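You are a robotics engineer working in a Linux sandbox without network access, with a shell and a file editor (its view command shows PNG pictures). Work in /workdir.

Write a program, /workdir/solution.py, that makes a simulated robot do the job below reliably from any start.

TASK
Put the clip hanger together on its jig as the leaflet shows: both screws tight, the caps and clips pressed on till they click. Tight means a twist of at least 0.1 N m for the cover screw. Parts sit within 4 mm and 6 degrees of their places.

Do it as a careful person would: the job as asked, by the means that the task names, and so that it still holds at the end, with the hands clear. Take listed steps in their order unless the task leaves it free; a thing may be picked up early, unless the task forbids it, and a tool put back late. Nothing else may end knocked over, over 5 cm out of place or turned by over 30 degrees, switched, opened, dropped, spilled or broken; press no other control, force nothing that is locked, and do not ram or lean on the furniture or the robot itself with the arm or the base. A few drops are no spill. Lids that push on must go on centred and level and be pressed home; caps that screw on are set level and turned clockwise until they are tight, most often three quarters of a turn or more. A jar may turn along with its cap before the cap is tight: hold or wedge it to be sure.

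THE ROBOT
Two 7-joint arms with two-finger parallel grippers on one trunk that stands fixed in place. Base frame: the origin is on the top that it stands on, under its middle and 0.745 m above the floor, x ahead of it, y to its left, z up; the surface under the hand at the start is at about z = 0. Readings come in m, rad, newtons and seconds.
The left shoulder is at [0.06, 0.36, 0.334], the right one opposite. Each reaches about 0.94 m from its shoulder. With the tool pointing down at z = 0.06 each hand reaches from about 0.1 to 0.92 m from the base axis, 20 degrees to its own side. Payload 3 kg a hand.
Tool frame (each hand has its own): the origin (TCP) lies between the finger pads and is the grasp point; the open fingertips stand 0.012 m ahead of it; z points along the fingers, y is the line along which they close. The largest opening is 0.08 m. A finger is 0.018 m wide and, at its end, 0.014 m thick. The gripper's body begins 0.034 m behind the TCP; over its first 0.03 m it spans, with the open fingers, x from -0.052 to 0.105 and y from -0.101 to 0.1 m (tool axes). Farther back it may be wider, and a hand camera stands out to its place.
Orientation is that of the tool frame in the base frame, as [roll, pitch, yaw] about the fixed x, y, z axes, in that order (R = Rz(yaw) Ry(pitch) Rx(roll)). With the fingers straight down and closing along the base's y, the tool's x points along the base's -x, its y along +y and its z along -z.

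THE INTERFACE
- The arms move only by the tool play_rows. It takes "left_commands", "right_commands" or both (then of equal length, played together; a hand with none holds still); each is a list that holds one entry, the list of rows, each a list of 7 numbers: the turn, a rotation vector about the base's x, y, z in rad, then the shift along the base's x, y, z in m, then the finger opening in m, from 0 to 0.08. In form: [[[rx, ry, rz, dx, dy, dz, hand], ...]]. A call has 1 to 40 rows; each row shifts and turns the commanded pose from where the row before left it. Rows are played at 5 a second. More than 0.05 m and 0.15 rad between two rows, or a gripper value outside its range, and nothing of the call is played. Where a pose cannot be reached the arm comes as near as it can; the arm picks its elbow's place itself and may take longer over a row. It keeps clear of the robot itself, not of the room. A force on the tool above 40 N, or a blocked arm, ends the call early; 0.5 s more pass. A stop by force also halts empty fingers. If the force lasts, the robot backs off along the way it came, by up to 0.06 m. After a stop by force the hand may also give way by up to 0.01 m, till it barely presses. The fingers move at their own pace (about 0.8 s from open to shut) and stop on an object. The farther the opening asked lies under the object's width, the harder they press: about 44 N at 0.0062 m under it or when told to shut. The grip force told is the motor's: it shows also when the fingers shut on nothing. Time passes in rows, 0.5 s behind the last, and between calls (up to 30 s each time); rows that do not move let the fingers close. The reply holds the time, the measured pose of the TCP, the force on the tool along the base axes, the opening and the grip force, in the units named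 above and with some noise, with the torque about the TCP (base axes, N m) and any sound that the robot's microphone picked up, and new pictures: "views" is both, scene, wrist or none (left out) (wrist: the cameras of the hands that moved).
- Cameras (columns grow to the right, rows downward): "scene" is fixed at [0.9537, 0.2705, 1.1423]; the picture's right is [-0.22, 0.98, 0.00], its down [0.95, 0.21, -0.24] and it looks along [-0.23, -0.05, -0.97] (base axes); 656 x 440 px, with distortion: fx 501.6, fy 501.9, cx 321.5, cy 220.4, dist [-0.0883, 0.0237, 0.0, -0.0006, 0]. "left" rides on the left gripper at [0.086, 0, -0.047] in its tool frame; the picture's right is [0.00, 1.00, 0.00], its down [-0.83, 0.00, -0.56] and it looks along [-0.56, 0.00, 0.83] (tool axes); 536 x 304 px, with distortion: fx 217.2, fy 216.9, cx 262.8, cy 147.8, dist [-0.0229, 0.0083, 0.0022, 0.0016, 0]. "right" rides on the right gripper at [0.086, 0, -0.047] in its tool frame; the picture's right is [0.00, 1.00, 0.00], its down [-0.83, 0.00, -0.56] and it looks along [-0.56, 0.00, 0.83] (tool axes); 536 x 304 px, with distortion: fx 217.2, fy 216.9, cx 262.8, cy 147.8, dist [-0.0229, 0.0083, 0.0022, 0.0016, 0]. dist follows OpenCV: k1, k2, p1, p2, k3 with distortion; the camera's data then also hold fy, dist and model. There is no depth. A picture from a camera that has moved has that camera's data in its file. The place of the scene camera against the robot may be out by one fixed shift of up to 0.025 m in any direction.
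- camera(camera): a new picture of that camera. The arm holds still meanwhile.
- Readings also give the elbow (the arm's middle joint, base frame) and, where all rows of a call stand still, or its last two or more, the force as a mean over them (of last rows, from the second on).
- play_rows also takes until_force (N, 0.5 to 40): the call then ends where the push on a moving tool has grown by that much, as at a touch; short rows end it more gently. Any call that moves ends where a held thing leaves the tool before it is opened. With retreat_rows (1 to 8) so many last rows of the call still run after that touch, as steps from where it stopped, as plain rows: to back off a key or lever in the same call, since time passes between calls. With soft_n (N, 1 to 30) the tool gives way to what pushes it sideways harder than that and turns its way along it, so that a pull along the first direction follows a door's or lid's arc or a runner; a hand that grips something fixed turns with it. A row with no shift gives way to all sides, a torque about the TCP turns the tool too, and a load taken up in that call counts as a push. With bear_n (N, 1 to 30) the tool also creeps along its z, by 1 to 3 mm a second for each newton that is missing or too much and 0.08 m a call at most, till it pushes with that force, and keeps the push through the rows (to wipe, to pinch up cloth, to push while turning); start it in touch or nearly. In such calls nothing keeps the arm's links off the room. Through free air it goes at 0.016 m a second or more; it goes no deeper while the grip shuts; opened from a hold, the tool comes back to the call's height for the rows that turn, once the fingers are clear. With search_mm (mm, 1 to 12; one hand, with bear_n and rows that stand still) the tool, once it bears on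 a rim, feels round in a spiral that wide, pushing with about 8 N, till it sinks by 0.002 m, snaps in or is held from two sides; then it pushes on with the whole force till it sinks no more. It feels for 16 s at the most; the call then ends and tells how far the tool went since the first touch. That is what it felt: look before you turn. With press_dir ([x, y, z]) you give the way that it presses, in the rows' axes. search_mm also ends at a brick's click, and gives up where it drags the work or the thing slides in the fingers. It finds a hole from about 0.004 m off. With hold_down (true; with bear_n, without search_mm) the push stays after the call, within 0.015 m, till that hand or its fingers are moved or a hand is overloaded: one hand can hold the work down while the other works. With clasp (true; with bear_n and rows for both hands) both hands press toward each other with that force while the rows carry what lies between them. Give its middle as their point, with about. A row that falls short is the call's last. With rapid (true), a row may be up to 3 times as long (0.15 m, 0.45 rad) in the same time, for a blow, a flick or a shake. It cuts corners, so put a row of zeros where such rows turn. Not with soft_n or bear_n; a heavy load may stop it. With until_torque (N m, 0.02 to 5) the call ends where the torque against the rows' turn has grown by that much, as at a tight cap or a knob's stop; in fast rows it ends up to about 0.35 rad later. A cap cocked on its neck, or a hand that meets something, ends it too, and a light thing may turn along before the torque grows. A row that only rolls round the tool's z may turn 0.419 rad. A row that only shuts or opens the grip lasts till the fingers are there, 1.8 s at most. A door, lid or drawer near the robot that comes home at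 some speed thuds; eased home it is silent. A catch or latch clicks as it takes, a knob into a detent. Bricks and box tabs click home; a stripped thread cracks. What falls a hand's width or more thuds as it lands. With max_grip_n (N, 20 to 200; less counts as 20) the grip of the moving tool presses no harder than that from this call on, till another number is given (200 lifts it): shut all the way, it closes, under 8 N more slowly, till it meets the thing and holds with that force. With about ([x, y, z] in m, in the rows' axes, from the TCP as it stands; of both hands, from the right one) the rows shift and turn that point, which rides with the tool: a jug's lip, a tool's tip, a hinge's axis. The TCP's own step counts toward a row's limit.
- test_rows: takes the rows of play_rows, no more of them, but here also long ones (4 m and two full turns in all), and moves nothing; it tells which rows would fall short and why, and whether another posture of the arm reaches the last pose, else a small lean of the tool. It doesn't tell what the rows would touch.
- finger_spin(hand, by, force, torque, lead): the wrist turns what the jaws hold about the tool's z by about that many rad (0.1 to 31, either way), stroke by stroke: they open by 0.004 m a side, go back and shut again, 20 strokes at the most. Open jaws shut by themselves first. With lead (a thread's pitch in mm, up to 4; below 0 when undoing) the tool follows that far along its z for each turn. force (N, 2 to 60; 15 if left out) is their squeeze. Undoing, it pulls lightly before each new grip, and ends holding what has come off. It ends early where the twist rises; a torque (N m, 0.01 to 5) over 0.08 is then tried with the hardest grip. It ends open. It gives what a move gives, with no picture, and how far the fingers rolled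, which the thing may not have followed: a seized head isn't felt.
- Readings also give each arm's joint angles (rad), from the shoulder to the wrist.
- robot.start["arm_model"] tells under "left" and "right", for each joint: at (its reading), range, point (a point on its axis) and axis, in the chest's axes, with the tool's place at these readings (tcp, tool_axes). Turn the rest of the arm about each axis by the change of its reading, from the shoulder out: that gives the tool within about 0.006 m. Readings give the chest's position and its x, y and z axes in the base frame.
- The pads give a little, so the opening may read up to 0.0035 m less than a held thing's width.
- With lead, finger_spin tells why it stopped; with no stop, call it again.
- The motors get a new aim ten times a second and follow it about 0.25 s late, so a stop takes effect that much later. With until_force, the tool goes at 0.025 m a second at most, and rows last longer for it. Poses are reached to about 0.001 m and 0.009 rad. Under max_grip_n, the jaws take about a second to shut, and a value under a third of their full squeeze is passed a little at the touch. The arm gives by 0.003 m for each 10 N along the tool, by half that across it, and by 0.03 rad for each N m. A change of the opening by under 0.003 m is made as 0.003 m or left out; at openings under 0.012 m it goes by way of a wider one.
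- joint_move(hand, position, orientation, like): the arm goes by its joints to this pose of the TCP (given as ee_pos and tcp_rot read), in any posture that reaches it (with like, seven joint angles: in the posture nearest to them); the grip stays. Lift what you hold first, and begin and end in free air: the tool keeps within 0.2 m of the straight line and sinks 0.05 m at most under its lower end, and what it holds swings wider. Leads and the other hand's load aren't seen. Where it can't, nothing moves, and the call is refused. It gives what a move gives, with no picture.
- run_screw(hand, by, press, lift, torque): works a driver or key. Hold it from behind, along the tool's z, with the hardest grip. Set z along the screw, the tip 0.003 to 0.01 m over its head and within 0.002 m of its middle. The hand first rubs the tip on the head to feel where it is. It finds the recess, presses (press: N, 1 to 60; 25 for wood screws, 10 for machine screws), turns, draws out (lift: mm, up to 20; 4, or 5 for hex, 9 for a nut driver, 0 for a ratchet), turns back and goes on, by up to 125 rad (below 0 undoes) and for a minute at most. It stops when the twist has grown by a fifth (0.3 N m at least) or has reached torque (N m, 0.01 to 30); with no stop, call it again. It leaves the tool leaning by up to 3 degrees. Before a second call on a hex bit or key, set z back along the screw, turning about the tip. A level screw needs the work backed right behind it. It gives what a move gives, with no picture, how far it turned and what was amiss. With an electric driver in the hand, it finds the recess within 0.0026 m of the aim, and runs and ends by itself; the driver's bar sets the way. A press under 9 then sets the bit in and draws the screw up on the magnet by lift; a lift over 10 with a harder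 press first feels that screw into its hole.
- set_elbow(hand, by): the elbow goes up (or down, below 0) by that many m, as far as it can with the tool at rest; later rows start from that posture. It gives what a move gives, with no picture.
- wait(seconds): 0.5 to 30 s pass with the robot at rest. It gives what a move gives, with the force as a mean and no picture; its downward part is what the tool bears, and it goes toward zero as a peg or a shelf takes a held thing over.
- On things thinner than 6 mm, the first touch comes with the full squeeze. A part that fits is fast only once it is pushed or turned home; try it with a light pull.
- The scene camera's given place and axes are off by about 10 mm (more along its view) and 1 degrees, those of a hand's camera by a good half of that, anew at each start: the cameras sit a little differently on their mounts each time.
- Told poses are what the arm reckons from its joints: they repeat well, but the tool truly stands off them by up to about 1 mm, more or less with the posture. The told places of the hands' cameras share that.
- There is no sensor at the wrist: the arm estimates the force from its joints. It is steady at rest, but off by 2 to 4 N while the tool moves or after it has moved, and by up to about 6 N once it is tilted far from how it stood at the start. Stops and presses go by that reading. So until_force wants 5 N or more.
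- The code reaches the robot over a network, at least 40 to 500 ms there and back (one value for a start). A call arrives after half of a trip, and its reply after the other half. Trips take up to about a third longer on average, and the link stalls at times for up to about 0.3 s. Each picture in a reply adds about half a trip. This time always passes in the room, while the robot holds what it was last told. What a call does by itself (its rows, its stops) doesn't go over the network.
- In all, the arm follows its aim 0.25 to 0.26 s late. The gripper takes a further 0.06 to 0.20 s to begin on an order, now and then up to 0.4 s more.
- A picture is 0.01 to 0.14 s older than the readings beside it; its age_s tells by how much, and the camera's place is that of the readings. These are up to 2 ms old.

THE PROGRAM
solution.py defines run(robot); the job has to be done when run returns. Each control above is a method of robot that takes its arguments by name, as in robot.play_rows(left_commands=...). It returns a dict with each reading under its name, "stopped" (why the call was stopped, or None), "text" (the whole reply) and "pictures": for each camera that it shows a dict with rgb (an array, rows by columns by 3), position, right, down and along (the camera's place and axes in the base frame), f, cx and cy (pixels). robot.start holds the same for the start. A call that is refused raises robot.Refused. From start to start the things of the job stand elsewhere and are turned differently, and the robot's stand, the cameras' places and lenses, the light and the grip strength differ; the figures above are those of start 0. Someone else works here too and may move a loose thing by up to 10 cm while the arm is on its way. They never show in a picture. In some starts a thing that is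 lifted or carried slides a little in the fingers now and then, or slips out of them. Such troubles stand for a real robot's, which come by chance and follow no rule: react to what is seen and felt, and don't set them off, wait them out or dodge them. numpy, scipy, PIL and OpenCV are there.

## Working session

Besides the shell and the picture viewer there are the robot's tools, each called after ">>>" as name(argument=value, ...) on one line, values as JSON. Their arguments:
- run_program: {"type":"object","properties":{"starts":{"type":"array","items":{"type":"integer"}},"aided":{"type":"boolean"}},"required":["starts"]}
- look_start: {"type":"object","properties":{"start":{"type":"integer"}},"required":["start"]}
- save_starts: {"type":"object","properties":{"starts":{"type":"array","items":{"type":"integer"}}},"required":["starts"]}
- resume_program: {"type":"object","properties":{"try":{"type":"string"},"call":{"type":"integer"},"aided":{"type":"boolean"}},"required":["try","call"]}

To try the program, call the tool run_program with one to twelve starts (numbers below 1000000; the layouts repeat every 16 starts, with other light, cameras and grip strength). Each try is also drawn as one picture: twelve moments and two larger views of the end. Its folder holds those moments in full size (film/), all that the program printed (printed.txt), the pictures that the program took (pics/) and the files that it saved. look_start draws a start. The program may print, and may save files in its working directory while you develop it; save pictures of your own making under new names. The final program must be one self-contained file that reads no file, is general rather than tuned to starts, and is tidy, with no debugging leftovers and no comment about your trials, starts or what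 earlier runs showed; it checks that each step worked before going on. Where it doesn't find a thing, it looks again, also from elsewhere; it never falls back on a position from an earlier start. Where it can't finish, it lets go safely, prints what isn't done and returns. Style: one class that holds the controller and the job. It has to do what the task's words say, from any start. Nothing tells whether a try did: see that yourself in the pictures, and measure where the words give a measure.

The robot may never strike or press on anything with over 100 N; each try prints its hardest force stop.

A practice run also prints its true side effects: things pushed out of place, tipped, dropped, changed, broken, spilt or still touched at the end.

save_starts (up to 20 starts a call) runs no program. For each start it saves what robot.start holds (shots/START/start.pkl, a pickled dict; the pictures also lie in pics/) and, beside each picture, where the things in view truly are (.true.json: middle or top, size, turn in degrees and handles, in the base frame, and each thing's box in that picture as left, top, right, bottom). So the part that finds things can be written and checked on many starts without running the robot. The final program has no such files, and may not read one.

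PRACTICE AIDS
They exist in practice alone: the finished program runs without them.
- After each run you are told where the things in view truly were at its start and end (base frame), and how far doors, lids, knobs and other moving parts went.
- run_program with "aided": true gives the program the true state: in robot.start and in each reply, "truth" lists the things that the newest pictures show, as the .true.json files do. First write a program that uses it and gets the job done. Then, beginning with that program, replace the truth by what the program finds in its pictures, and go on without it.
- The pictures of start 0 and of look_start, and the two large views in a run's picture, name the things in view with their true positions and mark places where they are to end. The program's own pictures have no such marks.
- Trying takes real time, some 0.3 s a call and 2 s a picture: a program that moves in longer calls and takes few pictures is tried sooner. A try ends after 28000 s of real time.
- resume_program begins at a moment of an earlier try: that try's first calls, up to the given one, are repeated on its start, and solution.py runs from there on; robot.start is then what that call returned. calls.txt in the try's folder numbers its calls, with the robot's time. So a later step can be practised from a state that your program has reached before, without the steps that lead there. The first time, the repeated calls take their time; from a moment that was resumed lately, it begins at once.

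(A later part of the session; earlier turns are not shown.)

```bash
cd /workdir && cat src/i_fit.py
```

```text
    # ------------------------------------------------------------ fitting parts

    def work(self):
        return [self.jig] + [thing for thing in self.things if thing.fitted]

    def part(self, kind):
        return next(thing for thing in self.work() if thing.kind == kind)

    def layer(self, view, thing, heights):
        """What fit needs to find those edges of a thing that nothing hides."""
        edges = carried(thing.pose, thing.model.edges)
        rays = unit(view.pose[:3, 3] - edges[:, :3])
        starts = edges[:, :3] + edges[:, 3:6] * 0.7 + (0, 0, 1.5)
        points = starts[:, None] + rays[:, None] * np.arange(0, 70, 1.5)[:, None]
        free = np.all(self.height_at(heights, points) < points[..., 2], axis=1)
        return view, view.rgb @ TINTS.get(thing.kind, RED), thing.model.edges[free]

    def locate(self, view, things):
        """The move that takes these things from where they are noted to where the view shows them."""
        heights = self.heights(self.lying())
        layers = [(view, image, carried(inv(self.jig.pose) @ thing.pose, edges)) for thing in things
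                  if thing.model.edges is not None for _, image, edges in [self.layer(view, thing, heights)] if len(edges)]
        pose, share = fit(layers, self.jig.pose, (2, 2, 1, 0.3, 0.3, 0.5), (4, 2.5, 1.5))
        return pose @ inv(self.jig.pose)

    def measure_held(self, hand, view):
        """Notes how a long part lies in the hand, in which it may have slid down and tipped."""
        held = self.held[hand]
        layers = [(view, image, carried(held.pose, edges))
                  for _, image, edges in layers_of(view, held.thing.kind, view.hand @ held.pose)]
        trials = [(0.55, held.pose)]
        for slides in ([(0, 0)], [(z, pitch) for z in (-2, -5, -8) for pitch in (-4, 0, 4)]):
            for z, pitch in slides:
                for reaches in ((4, 2, 1.5), (7, 4, 2, 1.5)):
                    pose, share = fit(layers, view.hand @ shift(z=z) @ spin(y=pitch), (2, 1, 1.5, 0.5, 3, 1), reaches)
                    slide = norm(gap(np.eye(4), inv(view.hand) @ pose) / (1, 1, 4, 1, 2, 1))
                    pose = inv(view.hand) @ pose @ held.pose
                    if slide < 6 and apply(pose, held.thing.model.skin)[:, 2].max() > -TIP:
                        trials.append((share - 0.03 * slide, pose))
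            if best_of(trials)[0] > 0.65:
                break
        _, held.pose = best_of(trials)
        held.thing.pose = view.hand @ held.pose

    def aim_at(self, hand, seat):
        """The hand's pose that puts its part on the seat, by a picture that shows both."""
        view = self.snap(hand)
        if self.held[hand].thing.model.size > 100:
            self.measure_held(hand, view)
        seen = self.locate(masked(view, [self.held[hand].thing], 2), self.work()) @ seat
        return frame(*seen[:2, 3], seat[2, 3], yaw_of(seen)) @ inv(self.held[hand].pose)

    def settle(self, hand, goal):
        """Comes down to the goal, always from the same side because the joints stick, and makes good what is amiss."""
        out = unit(np.r_[goal[:2, 3] - self.shoulder(hand)[:2], 0])
        aside = np.r_[-3 * out[1], 3 * out[0], 10, 1.5 * out[:2], 2]
        target = goal
        for _ in range(2):
            self.play(hand, self.line(hand, self.aim[hand], nudge(target, aside))
                      + [nudge(target, share * aside) for share in (1, 0.6, 0.3, 0.1, 0, 0)])
            error = gap(self.hand(hand), goal)
            if norm(error[:2]) < 0.45 and norm(error[3:5]) < 0.4 and abs(error[5]) < 0.25:
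                break
            target = nudge(self.aim[hand], error)

    def lower(self, hand, goal, beyond, force=7.0):
        """Goes straight down till it touches; returns how far the hand then is above the goal."""
        drop = self.hand(hand)[2, 3] - goal[2, 3] + beyond
        touched = self.move(hand, shift(z=-drop) @ self.aim[hand], 1.2, until_force=force)
        height = self.hand(hand)[2, 3] - goal[2, 3]
        if touched:
            self.ease(hand)
        return height

    def feel(self, hand, goal, reach=3.0, force=10.0):
        """Feels round for the way down; returns how far the hand then is above the goal."""
        self.play(hand, [self.aim[hand]] * 2, bear_n=force, search_mm=reach, press_dir=[0, 0, -1])
        self.aim[hand] = self.hand(hand)
        return self.hand(hand)[2, 3] - goal[2, 3]

    def insert(self, hand, seat, depth):
        """Lowers the held part onto its seat, whose guides it meets that far above; returns whether it is there.

        A screw that misses its hole may have tipped in the fingers, so it gets no second try in the same grip.
        """
        held = self.held[hand]
        for _ in range(1 if held.thing.kind == "screw" else 3):
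            if not self.carry(hand, shift(z=depth + 25) @ seat @ inv(held.pose)):
                return False
            goal = self.aim_at(hand, seat)
            self.move(hand, shift(z=depth + 6) @ goal)
            goal = self.aim_at(hand, seat)
            self.settle(hand, shift(z=depth + 3) @ goal)
            height = self.lower(hand, goal, 4)
            if height > 2 and not self.clicked:
                height = self.feel(hand, goal)
            astray = drift(apply(held.pose, held.thing.model.skin), self.hand(hand), goal)
            if self.clicked or height < max(depth / 3, 2.5) and astray < 6:
                return True
            self.move(hand, shift(z=depth + 6) @ goal, 5)
        return False

    def press(self, hand, slant):
        """Pushes down ever harder, and toward the hook by the share slant of that, till it clicks."""
        rest, start, total = self.force(hand) * (1, 1, 0), self.hand(hand), np.zeros(3)
        for _ in range(24):
            force = self.force(hand) - rest
            step = np.r_[(force[:2] + slant * max(force[2], 0) * self.jig.pose[:2, 1]) / 8, -1.2]
            if self.clicked or norm(self.force(hand)) > 37:
                break
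            if self.play(hand, [shift(*step) @ self.aim[hand]] * 2):
                return self.ease(hand)
            total += step
        self.move(hand, shift(*-total) @ shift(z=gap(start, self.hand(hand))[2]) @ self.aim[hand], 3)
        self.aim[hand] = self.hand(hand)

    def review(self, hand, point):
        """Looks at this point of the work and notes where its parts lie now; returns the view."""
        x, y, z = apply(inv(self.jig.pose), point)
        view, = self.look_on_jig(hand, x / 2, y / 2, 170, z=z)
        view.pose = inv(self.locate(view, [self.jig])) @ view.pose
        heights = self.heights(self.lying())
        for thing in self.work()[1:]:
            if thing.model.edges is not None:
                layer = self.layer(view, thing, heights)
                if len(layer[2]) > max(len(thing.model.edges) / 3, 12):
                    thing.pose, _ = fit([layer], thing.pose, LEVEL, (4, 2.5, 1.5))
        return view

    def check(self, hand, thing, seat):
        """Looks whether the part lies on its seat."""
        thing.pose, thing.fitted = seat, True
        view = self.review(hand, apply(seat, thing.model.middle))
        pose, share = fit([self.layer(view, thing, self.heights(self.lying()))], thing.pose, LEVEL, (4, 2.5, 1.5))
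        thing.fitted = share > (0.4 if thing.kind == "bar" else 0.55) and drift(thing.model.skin, pose, seat) < 4.5
        return thing.fitted

    def touch(self, hand, point, opening):
        """Lowers the fingertips onto what stands up to 10 mm above the point; returns how high that is."""
        goal = frame(*point, self.bearing(hand, shift(*point))) @ shift(z=TIP)
        self.park(OTHER[hand])
        self.travel(hand, shift(z=22) @ goal, opening)
        self.settle(hand, shift(z=13) @ goal)
        return self.lower(hand, goal, 3, 6)

    def straddle(self, hand, top, opening=20):
        """Takes the closed fingers from the top of a screw's head, at this height, to its two sides."""
        self.move(hand, shift(z=3) @ self.aim[hand])
        self.set_fingers(hand, opening)
        self.move(hand, shift(z=top + TIP - 3.2 - self.aim[hand][2, 3]) @ self.aim[hand], 2)

    def lift_off(self, hand):
        self.set_fingers(hand, 20)
        self.move(hand, shift(z=12) @ self.aim[hand], 6)

    def pluck(self, hand, thing, top):
        """Lifts out a screw that has not found its thread."""
        self.straddle(hand, top - 3, 28)
        self.set_fingers(hand, 0)
        if self.width(hand) > 3:
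            self.note_held(hand, thing, shift(z=-TIP - 9) @ LYING, LYING)

    def run_down(self, hand, thing, seat):
        """Turns the screw that is set in its hole till its head is on the cover; returns whether it is."""
        self.let_go(hand, 6)
        point = (*seat[:2, 3], self.part("cover").pose[2, 3] + 5)
        thing.pose, thing.fitted = seat, True
        cover = self.touch(hand, point, 22)
        self.lift_off(hand)
        heads = [np.inf] * 2
        while True:
            head = self.touch(hand, point, 0) - cover
            if cover > 2.5 or not 4.5 < head < min(9.65, heads[-2] - 0.7):
                break
            heads.append(head)
            self.straddle(hand, point[2] + cover + head)
            self.call("finger_spin", hand=hand, by=min(2 * np.pi * (head - 3.5), 19), force=20, torque=0.08, lead=1)
            self.aim[hand] = self.hand(hand)
            self.lift_off(hand)
            self.unwind(hand)
        if cover < 2.5 and 5 <= head < 8 and len(heads) > 2:
            raise RuntimeError("a screw does not run down")
        if 8 <= head < 14:
            self.pluck(hand, thing, point[2] + cover + head)
        self.move(hand, shift(z=15) @ self.aim[hand], 6)
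        thing.fitted = cover < 2.5 and 3 < head < 5
        thing.pose = shift(*point) @ (shift(z=-11) if thing.fitted else LYING)
        return thing.fitted

    def tighten(self, hand, screw):
        """Turns a screw that is run down, with the hardest grip, till it has twice resisted from the start of a stroke."""
        point, firm = apply(screw.pose, (0, 0, 11)), 0
        for _ in range(3):
            self.straddle(hand, point[2] + self.touch(hand, point, 0))
            start = self.aim[hand]
            for _ in range(4):
                self.move(hand, start @ spin(z=50))
                self.set_fingers(hand, 0)
                gripped = abs(self.width(hand) - 10) < 2.5
                if gripped:
                    firm += "torque" in str(self.move(hand, start @ spin(z=15), until_torque=0.13))
                    self.move(hand, start @ spin(z=-60), until_torque=0.35)
                self.set_fingers(hand, 20)
                if firm >= 2 or not gripped:
                    break
            self.lift_off(hand)
            if firm >= 2:
                return
        raise RuntimeError("a screw did not get tight")

    def leave(self, hand, thing, seat):
        """Lets go of a part that only has to lie on its seat; returns whether it does."""
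        self.let_go(hand, 6)
        return self.check(hand, thing, seat)

    def press_top(self, hand, kind, pose):
        """Presses with the closed fingertips on a cap or a clip that lies so."""
        self.touch(hand, apply(pose, (0, 1, 14) if kind == "clip" else (0, 0, 15.5)), 0)
        self.press(hand, 0.15 * (kind == "clip"))
        self.move(hand, shift(z=20) @ self.aim[hand], 6)

    def snap_on(self, hand, thing, seat):
        """Presses the held part on, with the fingertips if the grip won't do; returns whether it clicked home."""
        with suppress(InterruptedError):
            if self.held[hand]:
                self.press(hand, 0.3 * (thing.kind == "clip"))
            self.let_go(hand, 6)
        if not self.clicked and self.check(hand, thing, seat):
            self.press_top(hand, thing.kind, seat)
        if self.clicked:
            self.check(hand, thing, shift(z=-2) @ seat)
        thing.fitted = self.clicked
        return thing.fitted

    def is_home(self, cap):
        """Presses on a cap once more; returns whether nothing clicked or popped."""
        self.heard = ""
        self.press_top(self.nearest(cap.pose), "cap", cap.pose)
        return not self.heard
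```

```bash
cd /workdir && cat src/e_robot.py src/g_survey.py
```

```text
class Assembler:
    """The controller and the job.

    A hand's pose is that of its upright frame: the origin is the grasp point, z points back along the fingers,
    y is the closing line and the camera is on the side of -x.
    """

    def __init__(self, robot):
        self.robot = robot
        self.reply = robot.start
        self.arms = robot.start["arm_model"]
        self.chest = 1000 * np.array(robot.start["chest position"])
        self.aim = {hand: self.hand(hand) for hand in HANDS}
        self.opening = dict.fromkeys(HANDS, WIDE)
        self.mount = {camera: np.eye(4) for camera in HANDS + ("scene",)}
        self.cast = {camera: cast_of(picture["rgb"].astype(np.float32))
                     for camera, picture in robot.start["pictures"].items()}
        self.held = dict.fromkeys(HANDS)
        self.things = [self.thing("base", shift(*self.shoulder(hand)[:2])) for hand in HANDS]
        self.ceiling = 275.0
        self.jig = None
        self.flipped = False
        self.heard = ""
        self.misses = []

    # ------------------------------------------------------------ readings

    def call(self, control, **arguments):
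        self.reply = getattr(self.robot, control)(**arguments)
        self.heard += str(self.reply.get("heard") or "")
        return self.reply

    @property
    def clicked(self):
        return "snap" in self.heard or "click" in self.heard

    def hand(self, hand):
        pose = shift(*1000 * np.array(self.reply[hand + "_ee_pos"]))
        pose[:3, :3] = Rotation.from_euler("xyz", self.reply[hand + "_tcp_rot"]).as_matrix()
        return pose @ DOWN

    def width(self, hand):
        return 1000 * self.reply[hand + "_gripper_width"]

    def force(self, hand):
        return np.array(self.reply[hand + "_contact_force"])

    def view(self, camera, picture):
        told = shift(*1000 * np.array(picture["position"]))
        told[:3, :3] = Rotation.from_matrix(np.c_[picture["right"], picture["down"], picture["along"]]).as_matrix()
        view = SimpleNamespace(
            camera=camera, rgb=picture["rgb"].astype(np.float32), told=told, pose=told @ self.mount[camera],
            matrix=np.array([[picture["f"], 0, picture["cx"]], [0, picture.get("fy", picture["f"]), picture["cy"]],
                             [0, 0, 1]]),
            lens=np.array(picture.get("dist", np.zeros(5)), float), cast=self.cast[camera],
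            clear=np.pad(np.ones(np.array(picture["rgb"].shape[:2]) - 4, np.float32), 2))
        view.maps = colours(view.rgb, view.cast)
        if camera in HANDS:
            view.hand, view.width = self.hand(camera), self.width(camera)
            self.mask_fingers(view, 0.5 if self.mount[camera][:3, 3].any() else 7.0)
        return view

    @staticmethod
    def mask_fingers(view, margin):
        half = view.width / 2
        for side in (-1, 1):
            for levels in (((-TIP, 0, 14.5, 9), (9, 0, 15.5, 9.5)), ((9, 6, 15.5, 9.5), (34, 14, 30, 11))):
                corners = [(sx * (depth + margin), side * (half + y), z - margin)
                           for z, inner, outer, depth in levels for y in (inner - margin, outer + margin)
                           for sx in (-1, 1)]
                cv2.fillConvexPoly(view.clear, shadow(view, apply(view.hand, corners)), 0)

    def snap(self, hand):
        """A picture from the hand's camera, with the arm at rest."""
        self.play(hand, [self.aim[hand]] * 2, views="wrist")
        return self.view(hand, self.reply["pictures"][hand])

    # ------------------------------------------------------------ the arms

    def shoulder(self, hand):
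        return self.chest + 1000 * np.array(self.arms[hand]["point"][0])

    def side(self, hand):
        """The way round that the arm's first joint turns: the arms are mirror images."""
        return self.arms[hand]["axis"][0][2]

    def distance(self, hand, pose):
        return norm(pose[:2, 3] - self.shoulder(hand)[:2])

    def nearest(self, pose):
        return min(HANDS, key=lambda hand: self.distance(hand, pose))

    def bearing(self, hand, pose):
        """The direction from the shoulder to the pose."""
        x, y, _ = pose[:3, 3] - self.shoulder(hand)
        return np.degrees(np.arctan2(y, x))

    def twist(self, hand, pose):
        """The hand's yaw, counted the way round that its wrist can go."""
        middle = self.bearing(hand, pose) + self.side(hand) * (185 if self.flipped else 45)
        return middle + wrap(yaw_of(pose) - middle)

    def links(self, hand, angles):
        """The hand's pose and the joints' points and axes at these joint angles."""
        arm = self.arms[hand]
        pose, points, axes = shift(*self.chest), [], []
        for point, axis, angle in zip(1000 * np.array(arm["point"]), unit(np.array(arm["axis"])), angles - arm["at"]):
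            points.append(apply(pose, point))
            axes.append(pose[:3, :3] @ axis)
            joint = spin(*np.degrees(angle) * axis)
            joint[:3, 3] = point - joint[:3, :3] @ point
            pose = pose @ joint
        tool = shift(*1000 * np.array(arm["tcp"]))
        tool[:3, :3] = np.array(arm["tool_axes"]).T
        return pose @ tool @ DOWN, np.array(points), np.array(axes)

    def joint_step(self, hand, angles, pose, fixed=()):
        """The least change of the joints that takes the hand toward the pose, and how far off it still is."""
        now, points, axes = self.links(hand, angles)
        error = np.r_[(pose[:3, 3] - now[:3, 3]) / 300, cv2.Rodrigues(pose[:3, :3] @ now[:3, :3].T)[0].ravel()]
        jacobian = np.c_[np.cross(axes, now[:3, 3] - points) / 300, axes].T
        jacobian[:, fixed] = 0
        step = jacobian.T @ np.linalg.solve(jacobian @ jacobian.T + 1e-4 * np.eye(6), error)
        return step / max(1, 2 * np.abs(step).max()), norm(error)

    def posture(self, hand, pose):
        """The joint angles with the elbow up and the hand at the pose, or None if that is hard on the arm."""
        room = norm(apply(pose, BODY)[:, :2] - self.shoulder(hand)[:2], axis=1).min()
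        if room < 97 or self.distance(OTHER[hand], pose) < 260 or self.flipped and self.distance(hand, pose) > 300:
            return None
        bearing = self.bearing(hand, pose)
        first, last = np.radians((bearing, bearing - self.twist(hand, pose))) * self.side(hand)
        if self.flipped:
            angles, fixed = np.array([first, 0.35, 0.1, 2.8, -2.7, 0.1, last + 2.45]), 4
        else:
            angles, fixed = np.array([first, 0.7, 0, 1.8, 0, 0.8, last]), 2
        for _ in range(16):
            step, error = self.joint_step(hand, angles, pose, fixed)
            if error < 0.002:
                low, high = np.array(self.arms[hand]["range"]).T
                easy = angles[3] > 0.62 and (self.flipped or abs(angles[4]) < (1.7 if angles[5] > 0.3 else 1.3))
                return angles if easy and np.all(np.minimum(angles - low, high - angles) > JOINT_MARGINS) else None
            angles += step
        return None

    def line(self, hand, start, end, stride=25.0):
        """Poses from start to end, a row apart, turning the way round that the wrist can go."""
        ends = np.array([np.r_[pose[:3, 3], turn_of(pose @ spin(z=-yaw_of(pose)))[:2], self.twist(hand, pose)]
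                         for pose in (start, end)])
        span = ends[1] - ends[0]
        count = int(max(norm(span[:3]) / stride, (norm(span[3:5]) + abs(span[5])) / 8)) + 1
        return [shift(x, y, z) @ spin(a, b) @ spin(z=yaw)
                for x, y, z, a, b, yaw in np.linspace(*ends, count + 1)[1:]]

    def play(self, hand, poses, opening=None, **options):
        """Runs the hand through the poses; returns why it was stopped, or None."""
        if opening is not None:
            self.opening[hand] = float(np.clip(opening, 0, WIDE))
        for first in range(0, len(poses), 40):
            track = [self.aim[hand]] + poses[first:first + 40]
            steps = [gap(a, b) for a, b in zip(track, track[1:])]
            rows = [[*map(float, np.radians(step[3:])), *map(float, step[:3] / 1000), self.opening[hand] / 1000]
                    for step in steps]
            reply = self.call("play_rows", **{hand + "_commands": [rows]}, **options)
            short = any(key.startswith(hand + " hand out of reach") for key in reply)
            astray = np.abs(gap(track[-1], self.hand(hand))).max() > 1.8
            self.aim[hand] = self.hand(hand) if reply["stopped"] or astray else track[-1]
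            self.check_hold(hand)
            if reply["stopped"] or short:
                return reply["stopped"] or "out of reach"
        return None

    def move(self, hand, pose, stride=25.0, **options):
        return self.play(hand, self.line(hand, self.aim[hand], pose, stride), **options)

    def move_joints(self, hand, angles):
        tool = self.links(hand, angles)[0] @ DOWN
        self.call("joint_move", hand=hand, position=(tool[:3, 3] / 1000).tolist(), like=angles.tolist(),
                  orientation=Rotation.from_matrix(tool[:3, :3]).as_euler("xyz").tolist())
        self.aim[hand] = self.hand(hand)

    def raise_elbow(self, hand):
        if abs(self.reply[hand + "_joint angles"][2]) > 0.15:
            self.call("set_elbow", hand=hand, by=0.3)

    def unwind(self, hand):
        """Rolls the hand back from wherever the wrist has spun it."""
        roll = np.degrees(self.reply[hand + "_joint angles"][6]) * self.side(hand)
        angles = np.linspace(0, roll, int(abs(roll) / 8) + 2)[1:]
        self.play(hand, [self.aim[hand] @ spin(z=angle) for angle in angles])

    # ------------------------------------------------------------ finding things

    def park(self, hand):
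        if norm(gap(self.aim[hand], PARKS[hand])[:3]) > 30:
            self.travel(hand, PARKS[hand])

    def look(self, hand, point, distance, yaw, pitch=20.0):
        """A list with the hand's view of the point; it is empty if the point can't be looked at."""
        self.park(OTHER[hand])
        if not self.held[hand]:
            self.opening[hand] = WIDE
        pose = self.viewpoint(hand, point, distance, yaw, pitch)
        if pose is None:
            return []
        self.travel(hand, pose)
        return [self.snap(hand)]

    def look_on_jig(self, hand, x, y, distance, yaw=0.0, pitch=20.0, z=PLATE_TOP):
        return self.look(hand, apply(self.jig.pose, (x, y, z)), distance, yaw_of(self.jig.pose) - 90 + yaw, pitch)

    @staticmethod
    def spot_jig(view, rough, turns=(0,)):
        """The jig's pose in a view, after its score; an uncalibrated camera may put it above or under the table."""
        yaws = [yaw_of(rough) + turn + change for turn in turns for change in range(-4, 5, 2)]
        return best_of([spot_colour([view], "jig", rough[:2, 3], 40, z, 2.0, yaws) for z in range(-36, 37, 6)])

    def find_jig(self):
        """Finds the jig by its green plate, and which way it faces by its blocks; returns the views taken."""
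        _, plate = best_of([spot_colour([self.view(camera, picture)], "plate", (550, 0), 600, 0, 3.0)
                            for camera, picture in self.reply["pictures"].items()])
        for x, y in [plate[:2, 3]] + [(x, y) for y in (100, 400, -150) for x in (650, 400)]:
            for view in self.look("left", (x, y, 0), 370, 0, 25):
                _, plate = spot_colour([view], "plate", (x, y), 300, 0, 3.0)
                score, pose = self.spot_jig(view, plate, (0, 180))
                if score > 0.4:
                    self.jig = self.thing("jig", frame(*pose[:2, 3], 0, yaw_of(pose)))
                    self.things.append(self.jig)
                    return [view]
        raise RuntimeError("the jig was not found")

    def note_tall_things(self, views):
        """Notes where the leaflet and the screwdriver stand, so that the hands can go low."""
        self.things = [thing for thing in self.things if thing.kind not in ("leaflet", "screwdriver")]
        for view in views:
            view.pose = view.told @ self.mount[view.camera]
        score, pose = find_leaflet([masked(view, [self.jig], 15) for view in views], self.jig.pose)
        if score > 0.1:
            self.things.append(self.thing("leaflet", pose))
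        score, pose = best_of([spot([view], "screwdriver", view.pose[:2, 3], 450, 0) for view in views])
        if score > 0.33:
            self.things.append(self.thing("screwdriver", pose))
        self.ceiling = 0.0

    def calibrate(self, hand):
        """Measures how the hand's camera sits on its mount, from pictures of the jig."""
        if hand == "left":
            plan = [(0, 0, 230, 0, 30), (110, -20, 150, 0, 20), (-110, -20, 150, 0, 20), (-60, 0, 170, -80, 30),
                    (0, 0, 170, -170, 5), (60, 0, 170, 80, 0), (0, 0, 120, -10, 0)]
        else:
            plan = [(-70, 0, 230, 0, 10), (-130, -20, 150, 0, 10), (20, 0, 150, 0, 10), (-70, 0, 170, -60, 0),
                    (-70, 0, 170, 100, 25), (-70, 0, 170, 190, 25), (-50, 0, 130, 40, 0)]
        for turn in (0, 20, -20):
            views = [view for x, y, distance, yaw, pitch in plan
                     for view in self.look_on_jig(hand, x, y, distance, yaw + turn, pitch)]
            guesses = [self.spot_jig(view, self.jig.pose)[1] for view in views]
            mount, pose, error = calibrate(views, guesses, self.jig.pose)
            if error < 0.6:
                self.mount[hand] = mount
                return pose
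        raise RuntimeError(f"the {hand} camera could not be calibrated")

    def prepare(self):
        """Finds the jig, calibrates the cameras and finds all that lies round the jig."""
        views = self.find_jig()
        for hand, side in zip(HANDS, (1, -1)):
            views += self.look_on_jig(hand, side * 420, 100, 370, 0, 25)
            views += self.look_on_jig(hand, side * 120, 250, 350, 180, 10, z=80)
        self.note_tall_things(views)
        self.calibrate("right")
        self.jig.pose = self.calibrate("left")
        self.note_tall_things(views)
        self.survey()

    def hide_others(self, view, kind, thing=None, work=True):
        """The view without the known things that could be taken for a part of this kind, the work included or not."""
        grounds = [] if "wood" in MODELS[kind].colours else ["board"]
        others = [other for other in self.things if other is not thing and other.kind not in grounds + ["jig"]
                  and (work or not other.fitted or other.kind == kind)]
        if kind in ("board", "left arm", "right arm"):
            return masked(masked(view, others, 2), [SimpleNamespace(pose=self.jig.pose, model=MODELS["blocks"])], 2)
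        if kind == "screw" or kind == "clip" and work:
            return masked(masked(view, others, 6), [SimpleNamespace(pose=self.jig.pose, model=MODELS["blocks"])], 3)
        return masked(view, others, 2)

    def floors(self, kind, pose, doubt=0.0):
        """The heights on which a part may lie there: those of the table, the board, the jig's plate or the work."""
        points = np.vstack([apply(pose, MODELS[kind].skin) + (x, y, 0) for x, y in arc(0, 0, doubt, range(0, 360, 90))])
        heights = self.height_at(self.heights([thing for thing in self.things if thing.kind in ("jig", "board")]), points)
        floors = {0.0 if height < 4 else 8.0 if height < 10 or 16.9 < height < 19 else PLATE_TOP for height in heights}
        floors |= set(self.height_at(self.heights([thing for thing in self.things if thing.fitted]), points).round()) - {0}
        return sorted(floors | {18.0} if 8 in floors and kind in ("cover", "yoke") else floors)

    def seek(self, views, kind, centre, reach, thing=None, work=True):
        """The rough pose of the thing, or of another part of its kind than those known, or None."""
        views = [self.hide_others(view, kind, thing, work) for view in views]
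        if not views:
            return None
        floor = 0 if thing is None else np.clip(apply(thing.pose, thing.model.skin)[:, 2].min(), 0, 18 if work else 45)
        score, pose = spot(views, kind, centre, reach, floor)
        if kind != "board":
            middle = apply(pose, MODELS[kind].middle)
            score, pose = best_of([spot(views, kind, middle, 15, floor) for floor in self.floors(kind, pose)])
        return pose if score > SURE.get(kind, 0.52) else None

    def note_board(self, views):
        pose = self.seek(views, "board", self.jig.pose[:2, 3], 620)
        if pose is not None:
            views = [view for view in views if norm(view.pose[:2, 3] - pose[:2, 3]) < 260]
            poses = [pose @ spin(z=turn + change) for turn in (0, 180) for change in (-1.5, 0, 1.5)]
            pose = search(views, MODELS["board"].edges, poses, 6, 1.0)
            self.things.append(self.thing("board", refine(views, "board", pose, LEVEL)[0]))

    def note_parts(self, views):
        for index, kind in enumerate(PARTS):
            if sum(thing.kind == kind for thing in self.things) > PARTS[:index].count(kind):
                continue
            pose = self.seek(views, kind, self.jig.pose[:2, 3], 620)
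            if pose is not None:
                self.things.append(self.thing(kind, pose))
        plates = sorted((thing for thing in self.things if thing.kind in ("cover", "yoke") and not thing.fitted),
                        key=lambda thing: darkness(views, thing.pose))
        if len(plates) == 2:
            for thing, kind in zip(plates, ("yoke", "cover")):
                thing.kind, thing.model = kind, MODELS[kind]

    def survey(self, decoys=()):
        """Looks the table over, from other sides if need be, till every loose part is found; decoys count last."""
        for shifted, yaw in ((0, 0), (70, 50), (-70, -50)):
            views = [view for hand, side in zip(HANDS, (1, -1))
                     for x, y in ((140, -140), (140, 70), (140, 280), (430, 280), (430, 70), (430, -140))
                     for view in self.look_on_jig(hand, side * x + shifted, y + shifted / 2, 270, yaw, z=0)]
            self.things = [thing for thing in self.things if thing.fitted or thing.kind not in PARTS + ["board"]]
            self.note_board(views)
            self.note_parts([masked(view, decoys, 20) for view in views])
            self.note_parts(views)
            if sum(thing.kind in PARTS for thing in self.things) == len(PARTS):
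                return
```

```bash
cd /workdir && cat src/h_pick.py
```

```text
    # ------------------------------------------------------------ taking and carrying

    def missed(self, pose):
        """How often a grip or a resting place like this one has come to nothing."""
        return sum(norm(gap(pose, miss)[:3]) < 12 and norm(gap(pose, miss)[3:]) < 20 for miss in self.misses)

    def has_room(self, pose, opening, width, relief):
        fingers = np.vstack([self.fingers(opening), self.fingers(width)])
        return self.depth(relief[2], apply(pose, fingers)) < 0 and self.depth(relief[7], apply(pose, BODY)) < -4

    def can_reach(self, hand, pose, relief):
        return self.is_clear(hand, pose, relief) and self.posture(hand, shift(z=30) @ pose) is not None

    def fitters(self, seats):
        """The hands that reach as far as these seats."""
        return [hand for hand in HANDS if self.distance(hand, seats[0]) < 760]

    def best_seat(self, hand, hold, seats, relief):
        """Of the seats on which the hand can fit a part that it holds so, the easiest for its wrist; or None."""
        seats = sorted(seats, key=lambda seat: abs(self.twist(hand, seat @ hold.pose) - self.bearing(hand, seat)))
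        return next((seat for seat in seats if hold.suits and self.distance(hand, seat @ hold.pose) < 770
                     and self.can_reach(hand, seat @ hold.pose, relief)), None)

    def best_hold(self, thing, seats, hands, relief, direct=False, limit=np.inf):
        """The best way to take the thing, or None; seat is set if the hand can go on to fit it there."""
        best = None
        for hold in thing.model.holds:
            if hold.cost >= limit or best and hold.cost >= best.cost:
                break
            if direct and not hold.suits or tilt_of(thing.pose @ hold.spot) > 60:
                continue
            pose = thing.pose @ hold.pose
            for hand in hands if self.has_room(pose, hold.opening, hold.width, relief) else ():
                if self.can_reach(hand, pose, relief):
                    seat = self.best_seat(hand, hold, seats, relief)
                    detour = 0 if seat is not None else 4 if hand in self.fitters(seats) else 4.8
                    cost = hold.cost + detour + 1.5 * self.missed(thing.pose @ hold.spot) + self.distance(hand, pose) / 1000
                    if (not best or cost < best.cost) and not (direct and seat is None):
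                        best = SimpleNamespace(hand=hand, hold=hold, seat=seat, cost=cost, flipped=self.flipped)
        return best

    def plan(self, thing, seats, hands=HANDS):
        """The best hold with room to spare, else one that only just has room, else one with the wrist flipped."""
        for flipped, caution in product((False, True), (1, 0)):
            self.flipped = flipped
            plan = self.best_hold(thing, seats, hands, self.relief(thing, caution))
            self.flipped = False
            if plan:
                return plan
        return None

    def measure(self, thing, pose, views):
        """A loose part's exact pose from a rough one, after the share of its edges that agree with it."""
        kind, middle = thing.kind, apply(pose, thing.model.middle)
        views = [self.hide_others(view, kind, thing, False) for view in views]
        if kind == "screw":
            return best_of([refine_screw(views, middle, floor, rest) for rest in (LYING, PROPPED, UPENDED)
                            for floor in self.floors(kind, shift(*middle), 9)])
        if kind == "cap":
            pose, share = refine(views, kind, shift(*middle - thing.model.middle), LEVEL)
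            return share, shift(*pose[:3, 3])
        if is_toppled(kind, pose):
            return best_of([refine_clip(views[0], middle, floor) for floor in self.floors(kind, pose)])
        pose, share = refine(views, kind, pose, FREE)
        floor = min(self.floors(kind, pose), key=lambda floor: abs(floor - pose[2, 3]))
        if kind != "hook" and tilt_of(pose) < (25 if kind == "bar" else 8) and abs(pose[2, 3] - floor) < 6:
            flat, flat_share = refine(views, kind, frame(*pose[:2, 3], floor, yaw_of(pose)), LEVEL)
            if flat_share > share - 0.1:
                return flat_share, flat
        return share, pose

    def walk_round(self, hand, thing, pose, view):
        """Adds views from two more sides for a cap that may have toppled or a clip that leans; returns score and pose."""
        middle = apply(pose, thing.model.middle)
        views = [view] + [each for turn in (-110, 110) for each in self.look(hand, middle, 120, yaw_of(view.hand) + turn, 0)]
        views = [self.hide_others(each, thing.kind, thing, False) for each in views]
        if thing.kind == "cap":
            return best_of([refine_cap(views, middle, floor) for floor in self.floors("cap", pose)])
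        ray = unit(middle - view.pose[:3, 3])
        return best_of([refine(views, "clip", shift(*depth * ray) @ pose, FREE)[::-1] for depth in range(-30, 31, 3)])

    @staticmethod
    def is_backward(clip, pose, view):
        """Whether the clip has its jaw at the other end; on the bar, where that can't be seen, it lies as noted."""
        if is_toppled("clip", pose):
            return False
        return (pose[:3, 1] @ clip.pose[:3, 1] if pose[2, 3] > 28 else jaw_sign(view, pose)) < 0

    def inspect(self, hand, thing):
        """Looks closely at a loose part and notes how it lies; returns the views, none if it isn't there."""
        kind, middle = thing.kind, apply(thing.pose, thing.model.middle)
        yaw, pitch = self.bearing(hand, thing.pose) + 55 * thing.failures, 20
        if kind in ACROSS:
            yaw, pitch = yaw + wrap(2 * (yaw_of(thing.pose) + ACROSS[kind] - yaw)) / 2, 0 if kind == "clip" else 20
        views = self.look(hand, middle, NEAR.get(kind, 130), yaw, pitch)
        if kind == "screw" and views:
            views += self.look(hand, middle, 110, yaw_of(views[0].hand) + (-90 if hand == "left" else 90), 5)
        for work in (True, False) if views else ():
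            found = self.seek(views, kind, middle, 60, thing, work)
            share, pose = best_of([self.measure(thing, pose, views) for pose in (found, thing.pose) if pose is not None])
            if kind == "cap" and share < 0.7 and found is not None:
                score, toppled = self.walk_round(hand, thing, found, views[0])
                share, pose = (score, toppled) if score > 0.8 else (share, pose)
            if kind == "clip" and share < 0.85:
                share, pose = best_of([(share, pose), self.measure(thing, pose @ shift(y=-10) @ CLIP_BACK, views)])
            if kind == "clip" and share > 0.55 and 10 < tilt_of(pose) < 60:
                share, pose = self.walk_round(hand, thing, pose, views[0])
            if share > {"screw": 0.46, "clip": 0.62}.get(kind, 0.55):
                backward = kind == "clip" and self.is_backward(thing, pose, views[0])
                thing.pose = pose @ frame(0, -20, 0, 180) if backward else pose
                return views
        return []

    def find_again(self, hand, thing):
        """Seeks a part round the place where it was, a small one at last on the work too; returns whether it is found."""
        middle = apply(thing.pose, thing.model.middle)
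        for turn, work in (0, True), (70, True), (-70, thing.model.size > 100):
            views = self.look(hand, middle, 280, self.bearing(hand, thing.pose) + turn)
            pose = self.seek(views, thing.kind, middle, 200, thing, work)
            if pose is not None:
                thing.pose = pose
                return True
        return False

    def set_fingers(self, hand, opening):
        self.play(hand, [self.aim[hand]], opening)

    def ease(self, hand):
        """Takes the pressure off after a touch."""
        self.move(hand, shift(z=max(self.force(hand)[2], 0) / STIFFNESS) @ self.aim[hand])

    def is_unmoved(self, thing, view):
        if thing.kind == "screw":
            share, pose = self.measure(thing, thing.pose, [view])
            seen, noted = (project(view, apply(each, thing.model.middle)) for each in (pose, thing.pose))
            return share > 0.3 and norm(seen - noted) < 15
        layers = layers_of(self.hide_others(view, thing.kind, thing, False), thing.kind, thing.pose)
        return fit(layers, thing.pose, (2, 2, 1, 1, 1, 1), (6, 3, 1.5))[1] > 0.5

    def note_held(self, hand, thing, pose, rest):
        """Notes the thing as lying so in the hand's frame, where it comes from and how it is to rest if laid down."""
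        self.held[hand] = SimpleNamespace(thing=thing, pose=pose, width=self.width(hand), source=self.hand(hand) @ pose,
                                          rest=shift(*-apply(rest, thing.model.middle)[:2]) @ rest)

    def pick(self, hand, thing, hold, views):
        """Grips the thing, if a last look finds it unmoved; returns whether it is in the hand."""
        planned = thing.pose @ hold.pose
        self.travel(hand, shift(z=45) @ planned, hold.opening)
        if not is_toppled(thing.kind, thing.pose):
            view = self.snap(hand)
            if not self.is_unmoved(thing, view):
                return False
            _, thing.pose = self.measure(thing, thing.pose, views + [view])
        goal = thing.pose @ hold.pose
        if norm(gap(planned, goal)[3:]) > 15:
            return False
        self.move(hand, shift(z=15 if self.flipped else 30) @ goal)
        if self.move(hand, goal, 4, until_force=8):
            self.ease(hand)
        x, _, z = (inv(goal) @ self.hand(hand))[:3, 3]
        if z < 2.5:
            self.set_fingers(hand, 0)
            if -hold.play - 2 < self.width(hand) - hold.width < hold.play and self.width(hand) > 1.5:
                self.note_held(hand, thing, shift(-x, 0, -z) @ hold.grasp, hold.rest)
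                return True
            self.set_fingers(hand, hold.opening)
        self.move(hand, shift(z=30) @ goal)
        return False

    def pick_flipped(self, hand, thing, hold, views):
        """Picks a thing close to the hand's own shoulder: the wrist swings over where there is most room, and back."""
        heights, above = self.relief()[12], shift(z=45) @ thing.pose @ hold.pose

        def danger(swing):
            shapes = [self.bulk(hand, angles) for angles in swing]
            shapes += [apply(pose, BODY) for pose in self.line(hand, self.links(hand, swing[-1])[0], above)]
            return sum(max(self.depth(heights, points) + 30, 0) for points in shapes)

        swing = min((SWING + (turn, 0, 0, 0, 0, 0, 0) for turn in (0, -0.2, 0.2, -0.4, 0.4, -0.7, -1, -1.3)), key=danger)
        if not self.carry(hand, self.links(hand, swing[0])[0]):
            return False
        self.move_joints(hand, swing[-1])
        self.flipped, entry = True, self.aim[hand]
        self.pick(hand, thing, hold, views)
        for goal in (shift(z=15) @ self.aim[hand], entry, entry):
            with suppress(InterruptedError):
                self.move(hand, goal)
        self.flipped = False
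        for angles in swing[-2:0:-1]:
            with suppress(self.robot.Refused):
                self.move_joints(hand, angles)
        self.move_joints(hand, swing[0])
        return self.held[hand] is not None

    def let_go(self, hand, spare=8.0):
        """Opens the fingers, if they hold a part, and lifts the hand off."""
        held, self.held[hand] = self.held[hand], None
        if held:
            held.thing.pose = self.hand(hand) @ held.pose
            self.set_fingers(hand, max(held.width + spare, 14))
            self.move(hand, shift(z=30) @ self.aim[hand], 10)

    def check_hold(self, hand):
        """Breaks off the step if the part has left the hand, and notes it as lying below."""
        held = self.held[hand]
        if held and abs(self.width(hand) - held.width) > min(2.5, held.width / 2):
            self.let_go(hand)
            floor = self.height_at(self.heights(self.work()), apply(held.thing.pose, held.thing.model.middle))
            held.thing.pose = frame(*held.thing.pose[:2, 3], floor, yaw_of(held.thing.pose))
            raise InterruptedError(f"the {held.thing.kind} slipped out")

    def carry(self, hand, goal):
        """Takes the held part to the hand's goal; returns whether it arrived."""
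        return any(not self.travel(hand, goal) for _ in range(3))

    def free_places(self, hand, relief):
        """Poses on and round the jig in which the held part would lie flat and clear, the handiest first."""
        held, now = self.held[hand], self.aim[hand]
        thing, grasp, rest = held.thing, inv(held.pose), held.rest
        spots = np.array([(x, y, 0) for x in range(-400, 401, 20) for y in range(-130, 211, 20)], float)
        ground, places = np.minimum(self.heights([self.jig]), PLATE_TOP), []
        for yaw in range(0, 360, 30):
            points = spots[:, None] + apply(spin(z=yaw) @ rest, thing.model.skin)
            low = self.height_at(ground, apply(self.jig.pose, points)).min(1)
            high = self.height_at(relief[12], apply(self.jig.pose, points)).max(1)
            inside = np.all(np.abs(points[..., :2] - (0, 40)) < (430, 190), axis=(1, 2))
            free = inside & (low == high)
            for (x, y, _), floor in zip(spots[free], low[free]):
                pose = self.jig.pose @ frame(x, y, floor, yaw) @ rest
                turn = abs(self.twist(hand, pose @ grasp) - self.twist(hand, now))
                places.append((norm(pose[:2, 3] - thing.pose[:2, 3]) / 100 + turn / 90 + (floor == 0), pose))
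        return [pose for _, pose in sorted(places, key=lambda place: place[0])]

    def resting_places(self, hand, seats):
        """Free places from which a hand that reaches the seat can take the held part, if possible so as to suit it."""
        held, relief = self.held[hand], self.relief()
        kind, fitters = held.thing.kind, self.fitters(seats)
        demands = [(True, 12)] * (kind == "screw") + [(True, 3), (False, 3)]
        if is_toppled(kind, held.rest):
            demands = [(False, 12)]
        for (direct, doubt), pose in product(demands, self.free_places(hand, relief)):
            near = [other for other in fitters if self.distance(other, pose) < 730]
            if near and not self.missed(pose) and self.can_reach(hand, pose @ inv(held.pose), relief):
                landings = (self.thing(kind, nudge(pose, (0, 0, 0, 0, 0, turn))) for turn in (0, -doubt, doubt))
                if all(self.best_hold(landing, seats, near, relief, direct, MAKESHIFT) for landing in landings):
                    yield pose

    def put_down(self, hand, pose):
        goal = pose @ inv(self.held[hand].pose)
        if self.carry(hand, shift(z=14) @ goal):
            if self.move(hand, shift(z=-4) @ goal, 2, until_force=6):
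                self.ease(hand)
            self.let_go(hand)

    def ferry(self, hand, seats):
        """Lays the held part down where it can be taken anew, or else where it came from."""
        thing = self.held[hand].thing
        for pose in chain(islice(self.resting_places(hand, seats), 3), [self.held[hand].source]):
            self.misses.append(pose)
            self.put_down(hand, pose)
            if not self.held[hand]:
                return
        raise RuntimeError(f"the {thing.kind} could not be laid down")

    def loose(self, kind):
        return [thing for thing in self.things if thing.kind == kind and not thing.fitted]

    def take(self, kind, seats):
        """Gets a loose part of this kind into a hand that can fit it; returns that hand and its seat.

        One that lies on the jig goes first. What keeps eluding the camera or the fingers may be no such part
        at all, so another one is sought then.
        """
        decoys = []
        for _ in range(20):
            doubted = [thing for thing in self.loose(kind) if thing.failures >= 4]
            if doubted or not self.loose(kind):
                decoys += doubted
                self.survey(decoys)
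                if not self.loose(kind):
                    raise RuntimeError(f"the {kind} was not found")
            in_the_way = [thing for thing in self.loose(kind) if self.height_at(self.heights([self.jig]), thing.pose[:3, 3])]
            plans = [(self.plan(thing, seats), thing) for thing in in_the_way or self.loose(kind)]
            plan, thing = min(plans, key=lambda pair: pair[0].cost if pair[0] else np.inf)
            hand = plan.hand if plan else self.nearest(thing.pose)
            views = self.inspect(hand, thing)
            plan = views and self.plan(thing, seats, [hand])
            if not views:
                thing.failures += 2 if self.find_again(hand, thing) else 4
            elif not plan:
                thing.failures += 1
            elif not (self.pick_flipped if plan.flipped else self.pick)(hand, thing, plan.hold, views):
                thing.failures += 1
                self.misses.append(thing.pose @ plan.hold.spot)
            else:
                thing.failures = 0
                if plan.seat is not None:
                    return hand, plan.seat
                self.ferry(hand, seats)
        raise RuntimeError(f"the {kind} could not be taken")
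```

```bash
cd /workdir && cat x_dev.py && cat build.py && cat ed.py && ls runs | tail -30
```

```text
import time as _time
def has(a,k,n=1): return sum(t.kind==k and t.fitted for t in a.things)>=n
for _x in('touch','run_down','snap_on','survey','ferry','tighten','is_home'): trace(_x)
_fp=Assembler.fit_part; _ts=Assembler.tighten_screws; _pr=Assembler.prepare; _times=[]
def _done(self,name):
    self.done=getattr(self,'done',[])+[name]; save(self,name); _times.append('%s %d/%d'%(name,_calls[0],self.reply['time_s']))
def _fit_part(self,kind,side,depth):
    name=kind.replace(' ','')+{0:'',1:'1',-1:'2'}[side*(' ' not in kind)]
    if name not in self.done:
        L('STEP',name)
        try: _fp(self,kind,side,depth)
        except Exception: L(_tb.format_exc()); raise
        _done(self,name)
def _tighten(self):
    if 'tight' not in self.done: L('STEP tight'); _ts(self); _done(self,'tight')
_sc=Assembler.secure_caps
def _secure(self):
    self.nsec=getattr(self,'nsec',0)+1; name='secure2' if 'clip2' in self.done and self.nsec>1 else 'secure1'
    if name not in self.done and not(name=='secure1' and 'clip1' in self.done): L('STEP',name); _sc(self); _done(self,name)
Assembler.secure_caps=_secure
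def _prepare(self):
    if 'prep' not in getattr(self,'done',[]): _pr(self); _done(self,'prep')
Assembler.fit_part=_fit_part; Assembler.tighten_screws=_tighten; Assembler.prepare=_prepare
def _guard(name):
    f=getattr(Assembler,name)
    def w(self,*x,**k):
        if _calls[0]>LIMIT and not getattr(self,'over',0): self.over=1; raise RuntimeError('call limit')
        return f(self,*x,**k)
    setattr(Assembler,name,w)
LIMIT=1200; _guard('inspect'); _guard('survey')
def run(robot):
    a=restore(robot) if _STATE else Assembler(robot); t0=_time.time(); a.nsec=0; a.heard=''
    try: a.assemble()
    except Exception as e: L(_tb.format_exc()); print(_tb.format_exc()[-400:])
    L('END',' '.join(_times)); print(_times[-1:],_calls[0],'calls %.0fs real'%(_time.time()-t0))
import sys,glob,pickle,zlib,base64
src=''.join(open(f).read() for f in sorted(glob.glob('/workdir/src/*.py')))
open('/workdir/sol.py','w').write(src)
args=sys.argv[1:]; state='None'
if '-r' in args:
    i=args.index('-r'); a,b=args[i+1].split('_'); d=glob.glob(f'/workdir/runs/{int(a):03d}_start{b}')[0]; raw=open(f'{d}/state_{args[i+2]}.pkl','rb').read()
    print('resume',d.split('/')[-1],'call',pickle.loads(raw)[0]); state=repr(base64.b64encode(zlib.compress(raw)).decode()); args=args[:i]
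if args:
    src+='\n\n_STATE='+state+'\n'+open('/workdir/harness.py').read()+'\n\n'+''.join(open(f).read()+'\n' for f in args)
open('/workdir/solution.py','w').write(src)
compile(src,'solution.py','exec')
def sub(f,a,b):
    f='/workdir/'+(f if '.' in f else 'src/'+f+'.py'); s=open(f).read(); assert s.count(a)==1,(f,a,s.count(a)); open(f,'w').write(s.replace(a,b))
def between(f,a,b,new):
    f='/workdir/'+(f if '.' in f else 'src/'+f+'.py'); s=open(f).read(); i=s.index(a); j=s.index(b,i) if b else len(s); open(f,'w').write(s[:i]+new+s[j:])
078_start358
078_start359
078_start360
078_start361
078_start362
078_start363
079_start364
079_start365
079_start366
079_start367
079_start368
079_start369
079_start370
079_start371
079_start372
079_start373
079_start374
079_start377
080_start378
080_start379
080_start380
080_start381
080_start382
080_start383
080_start384
080_start385
080_start386
080_start387
080_start388
080_start393
```

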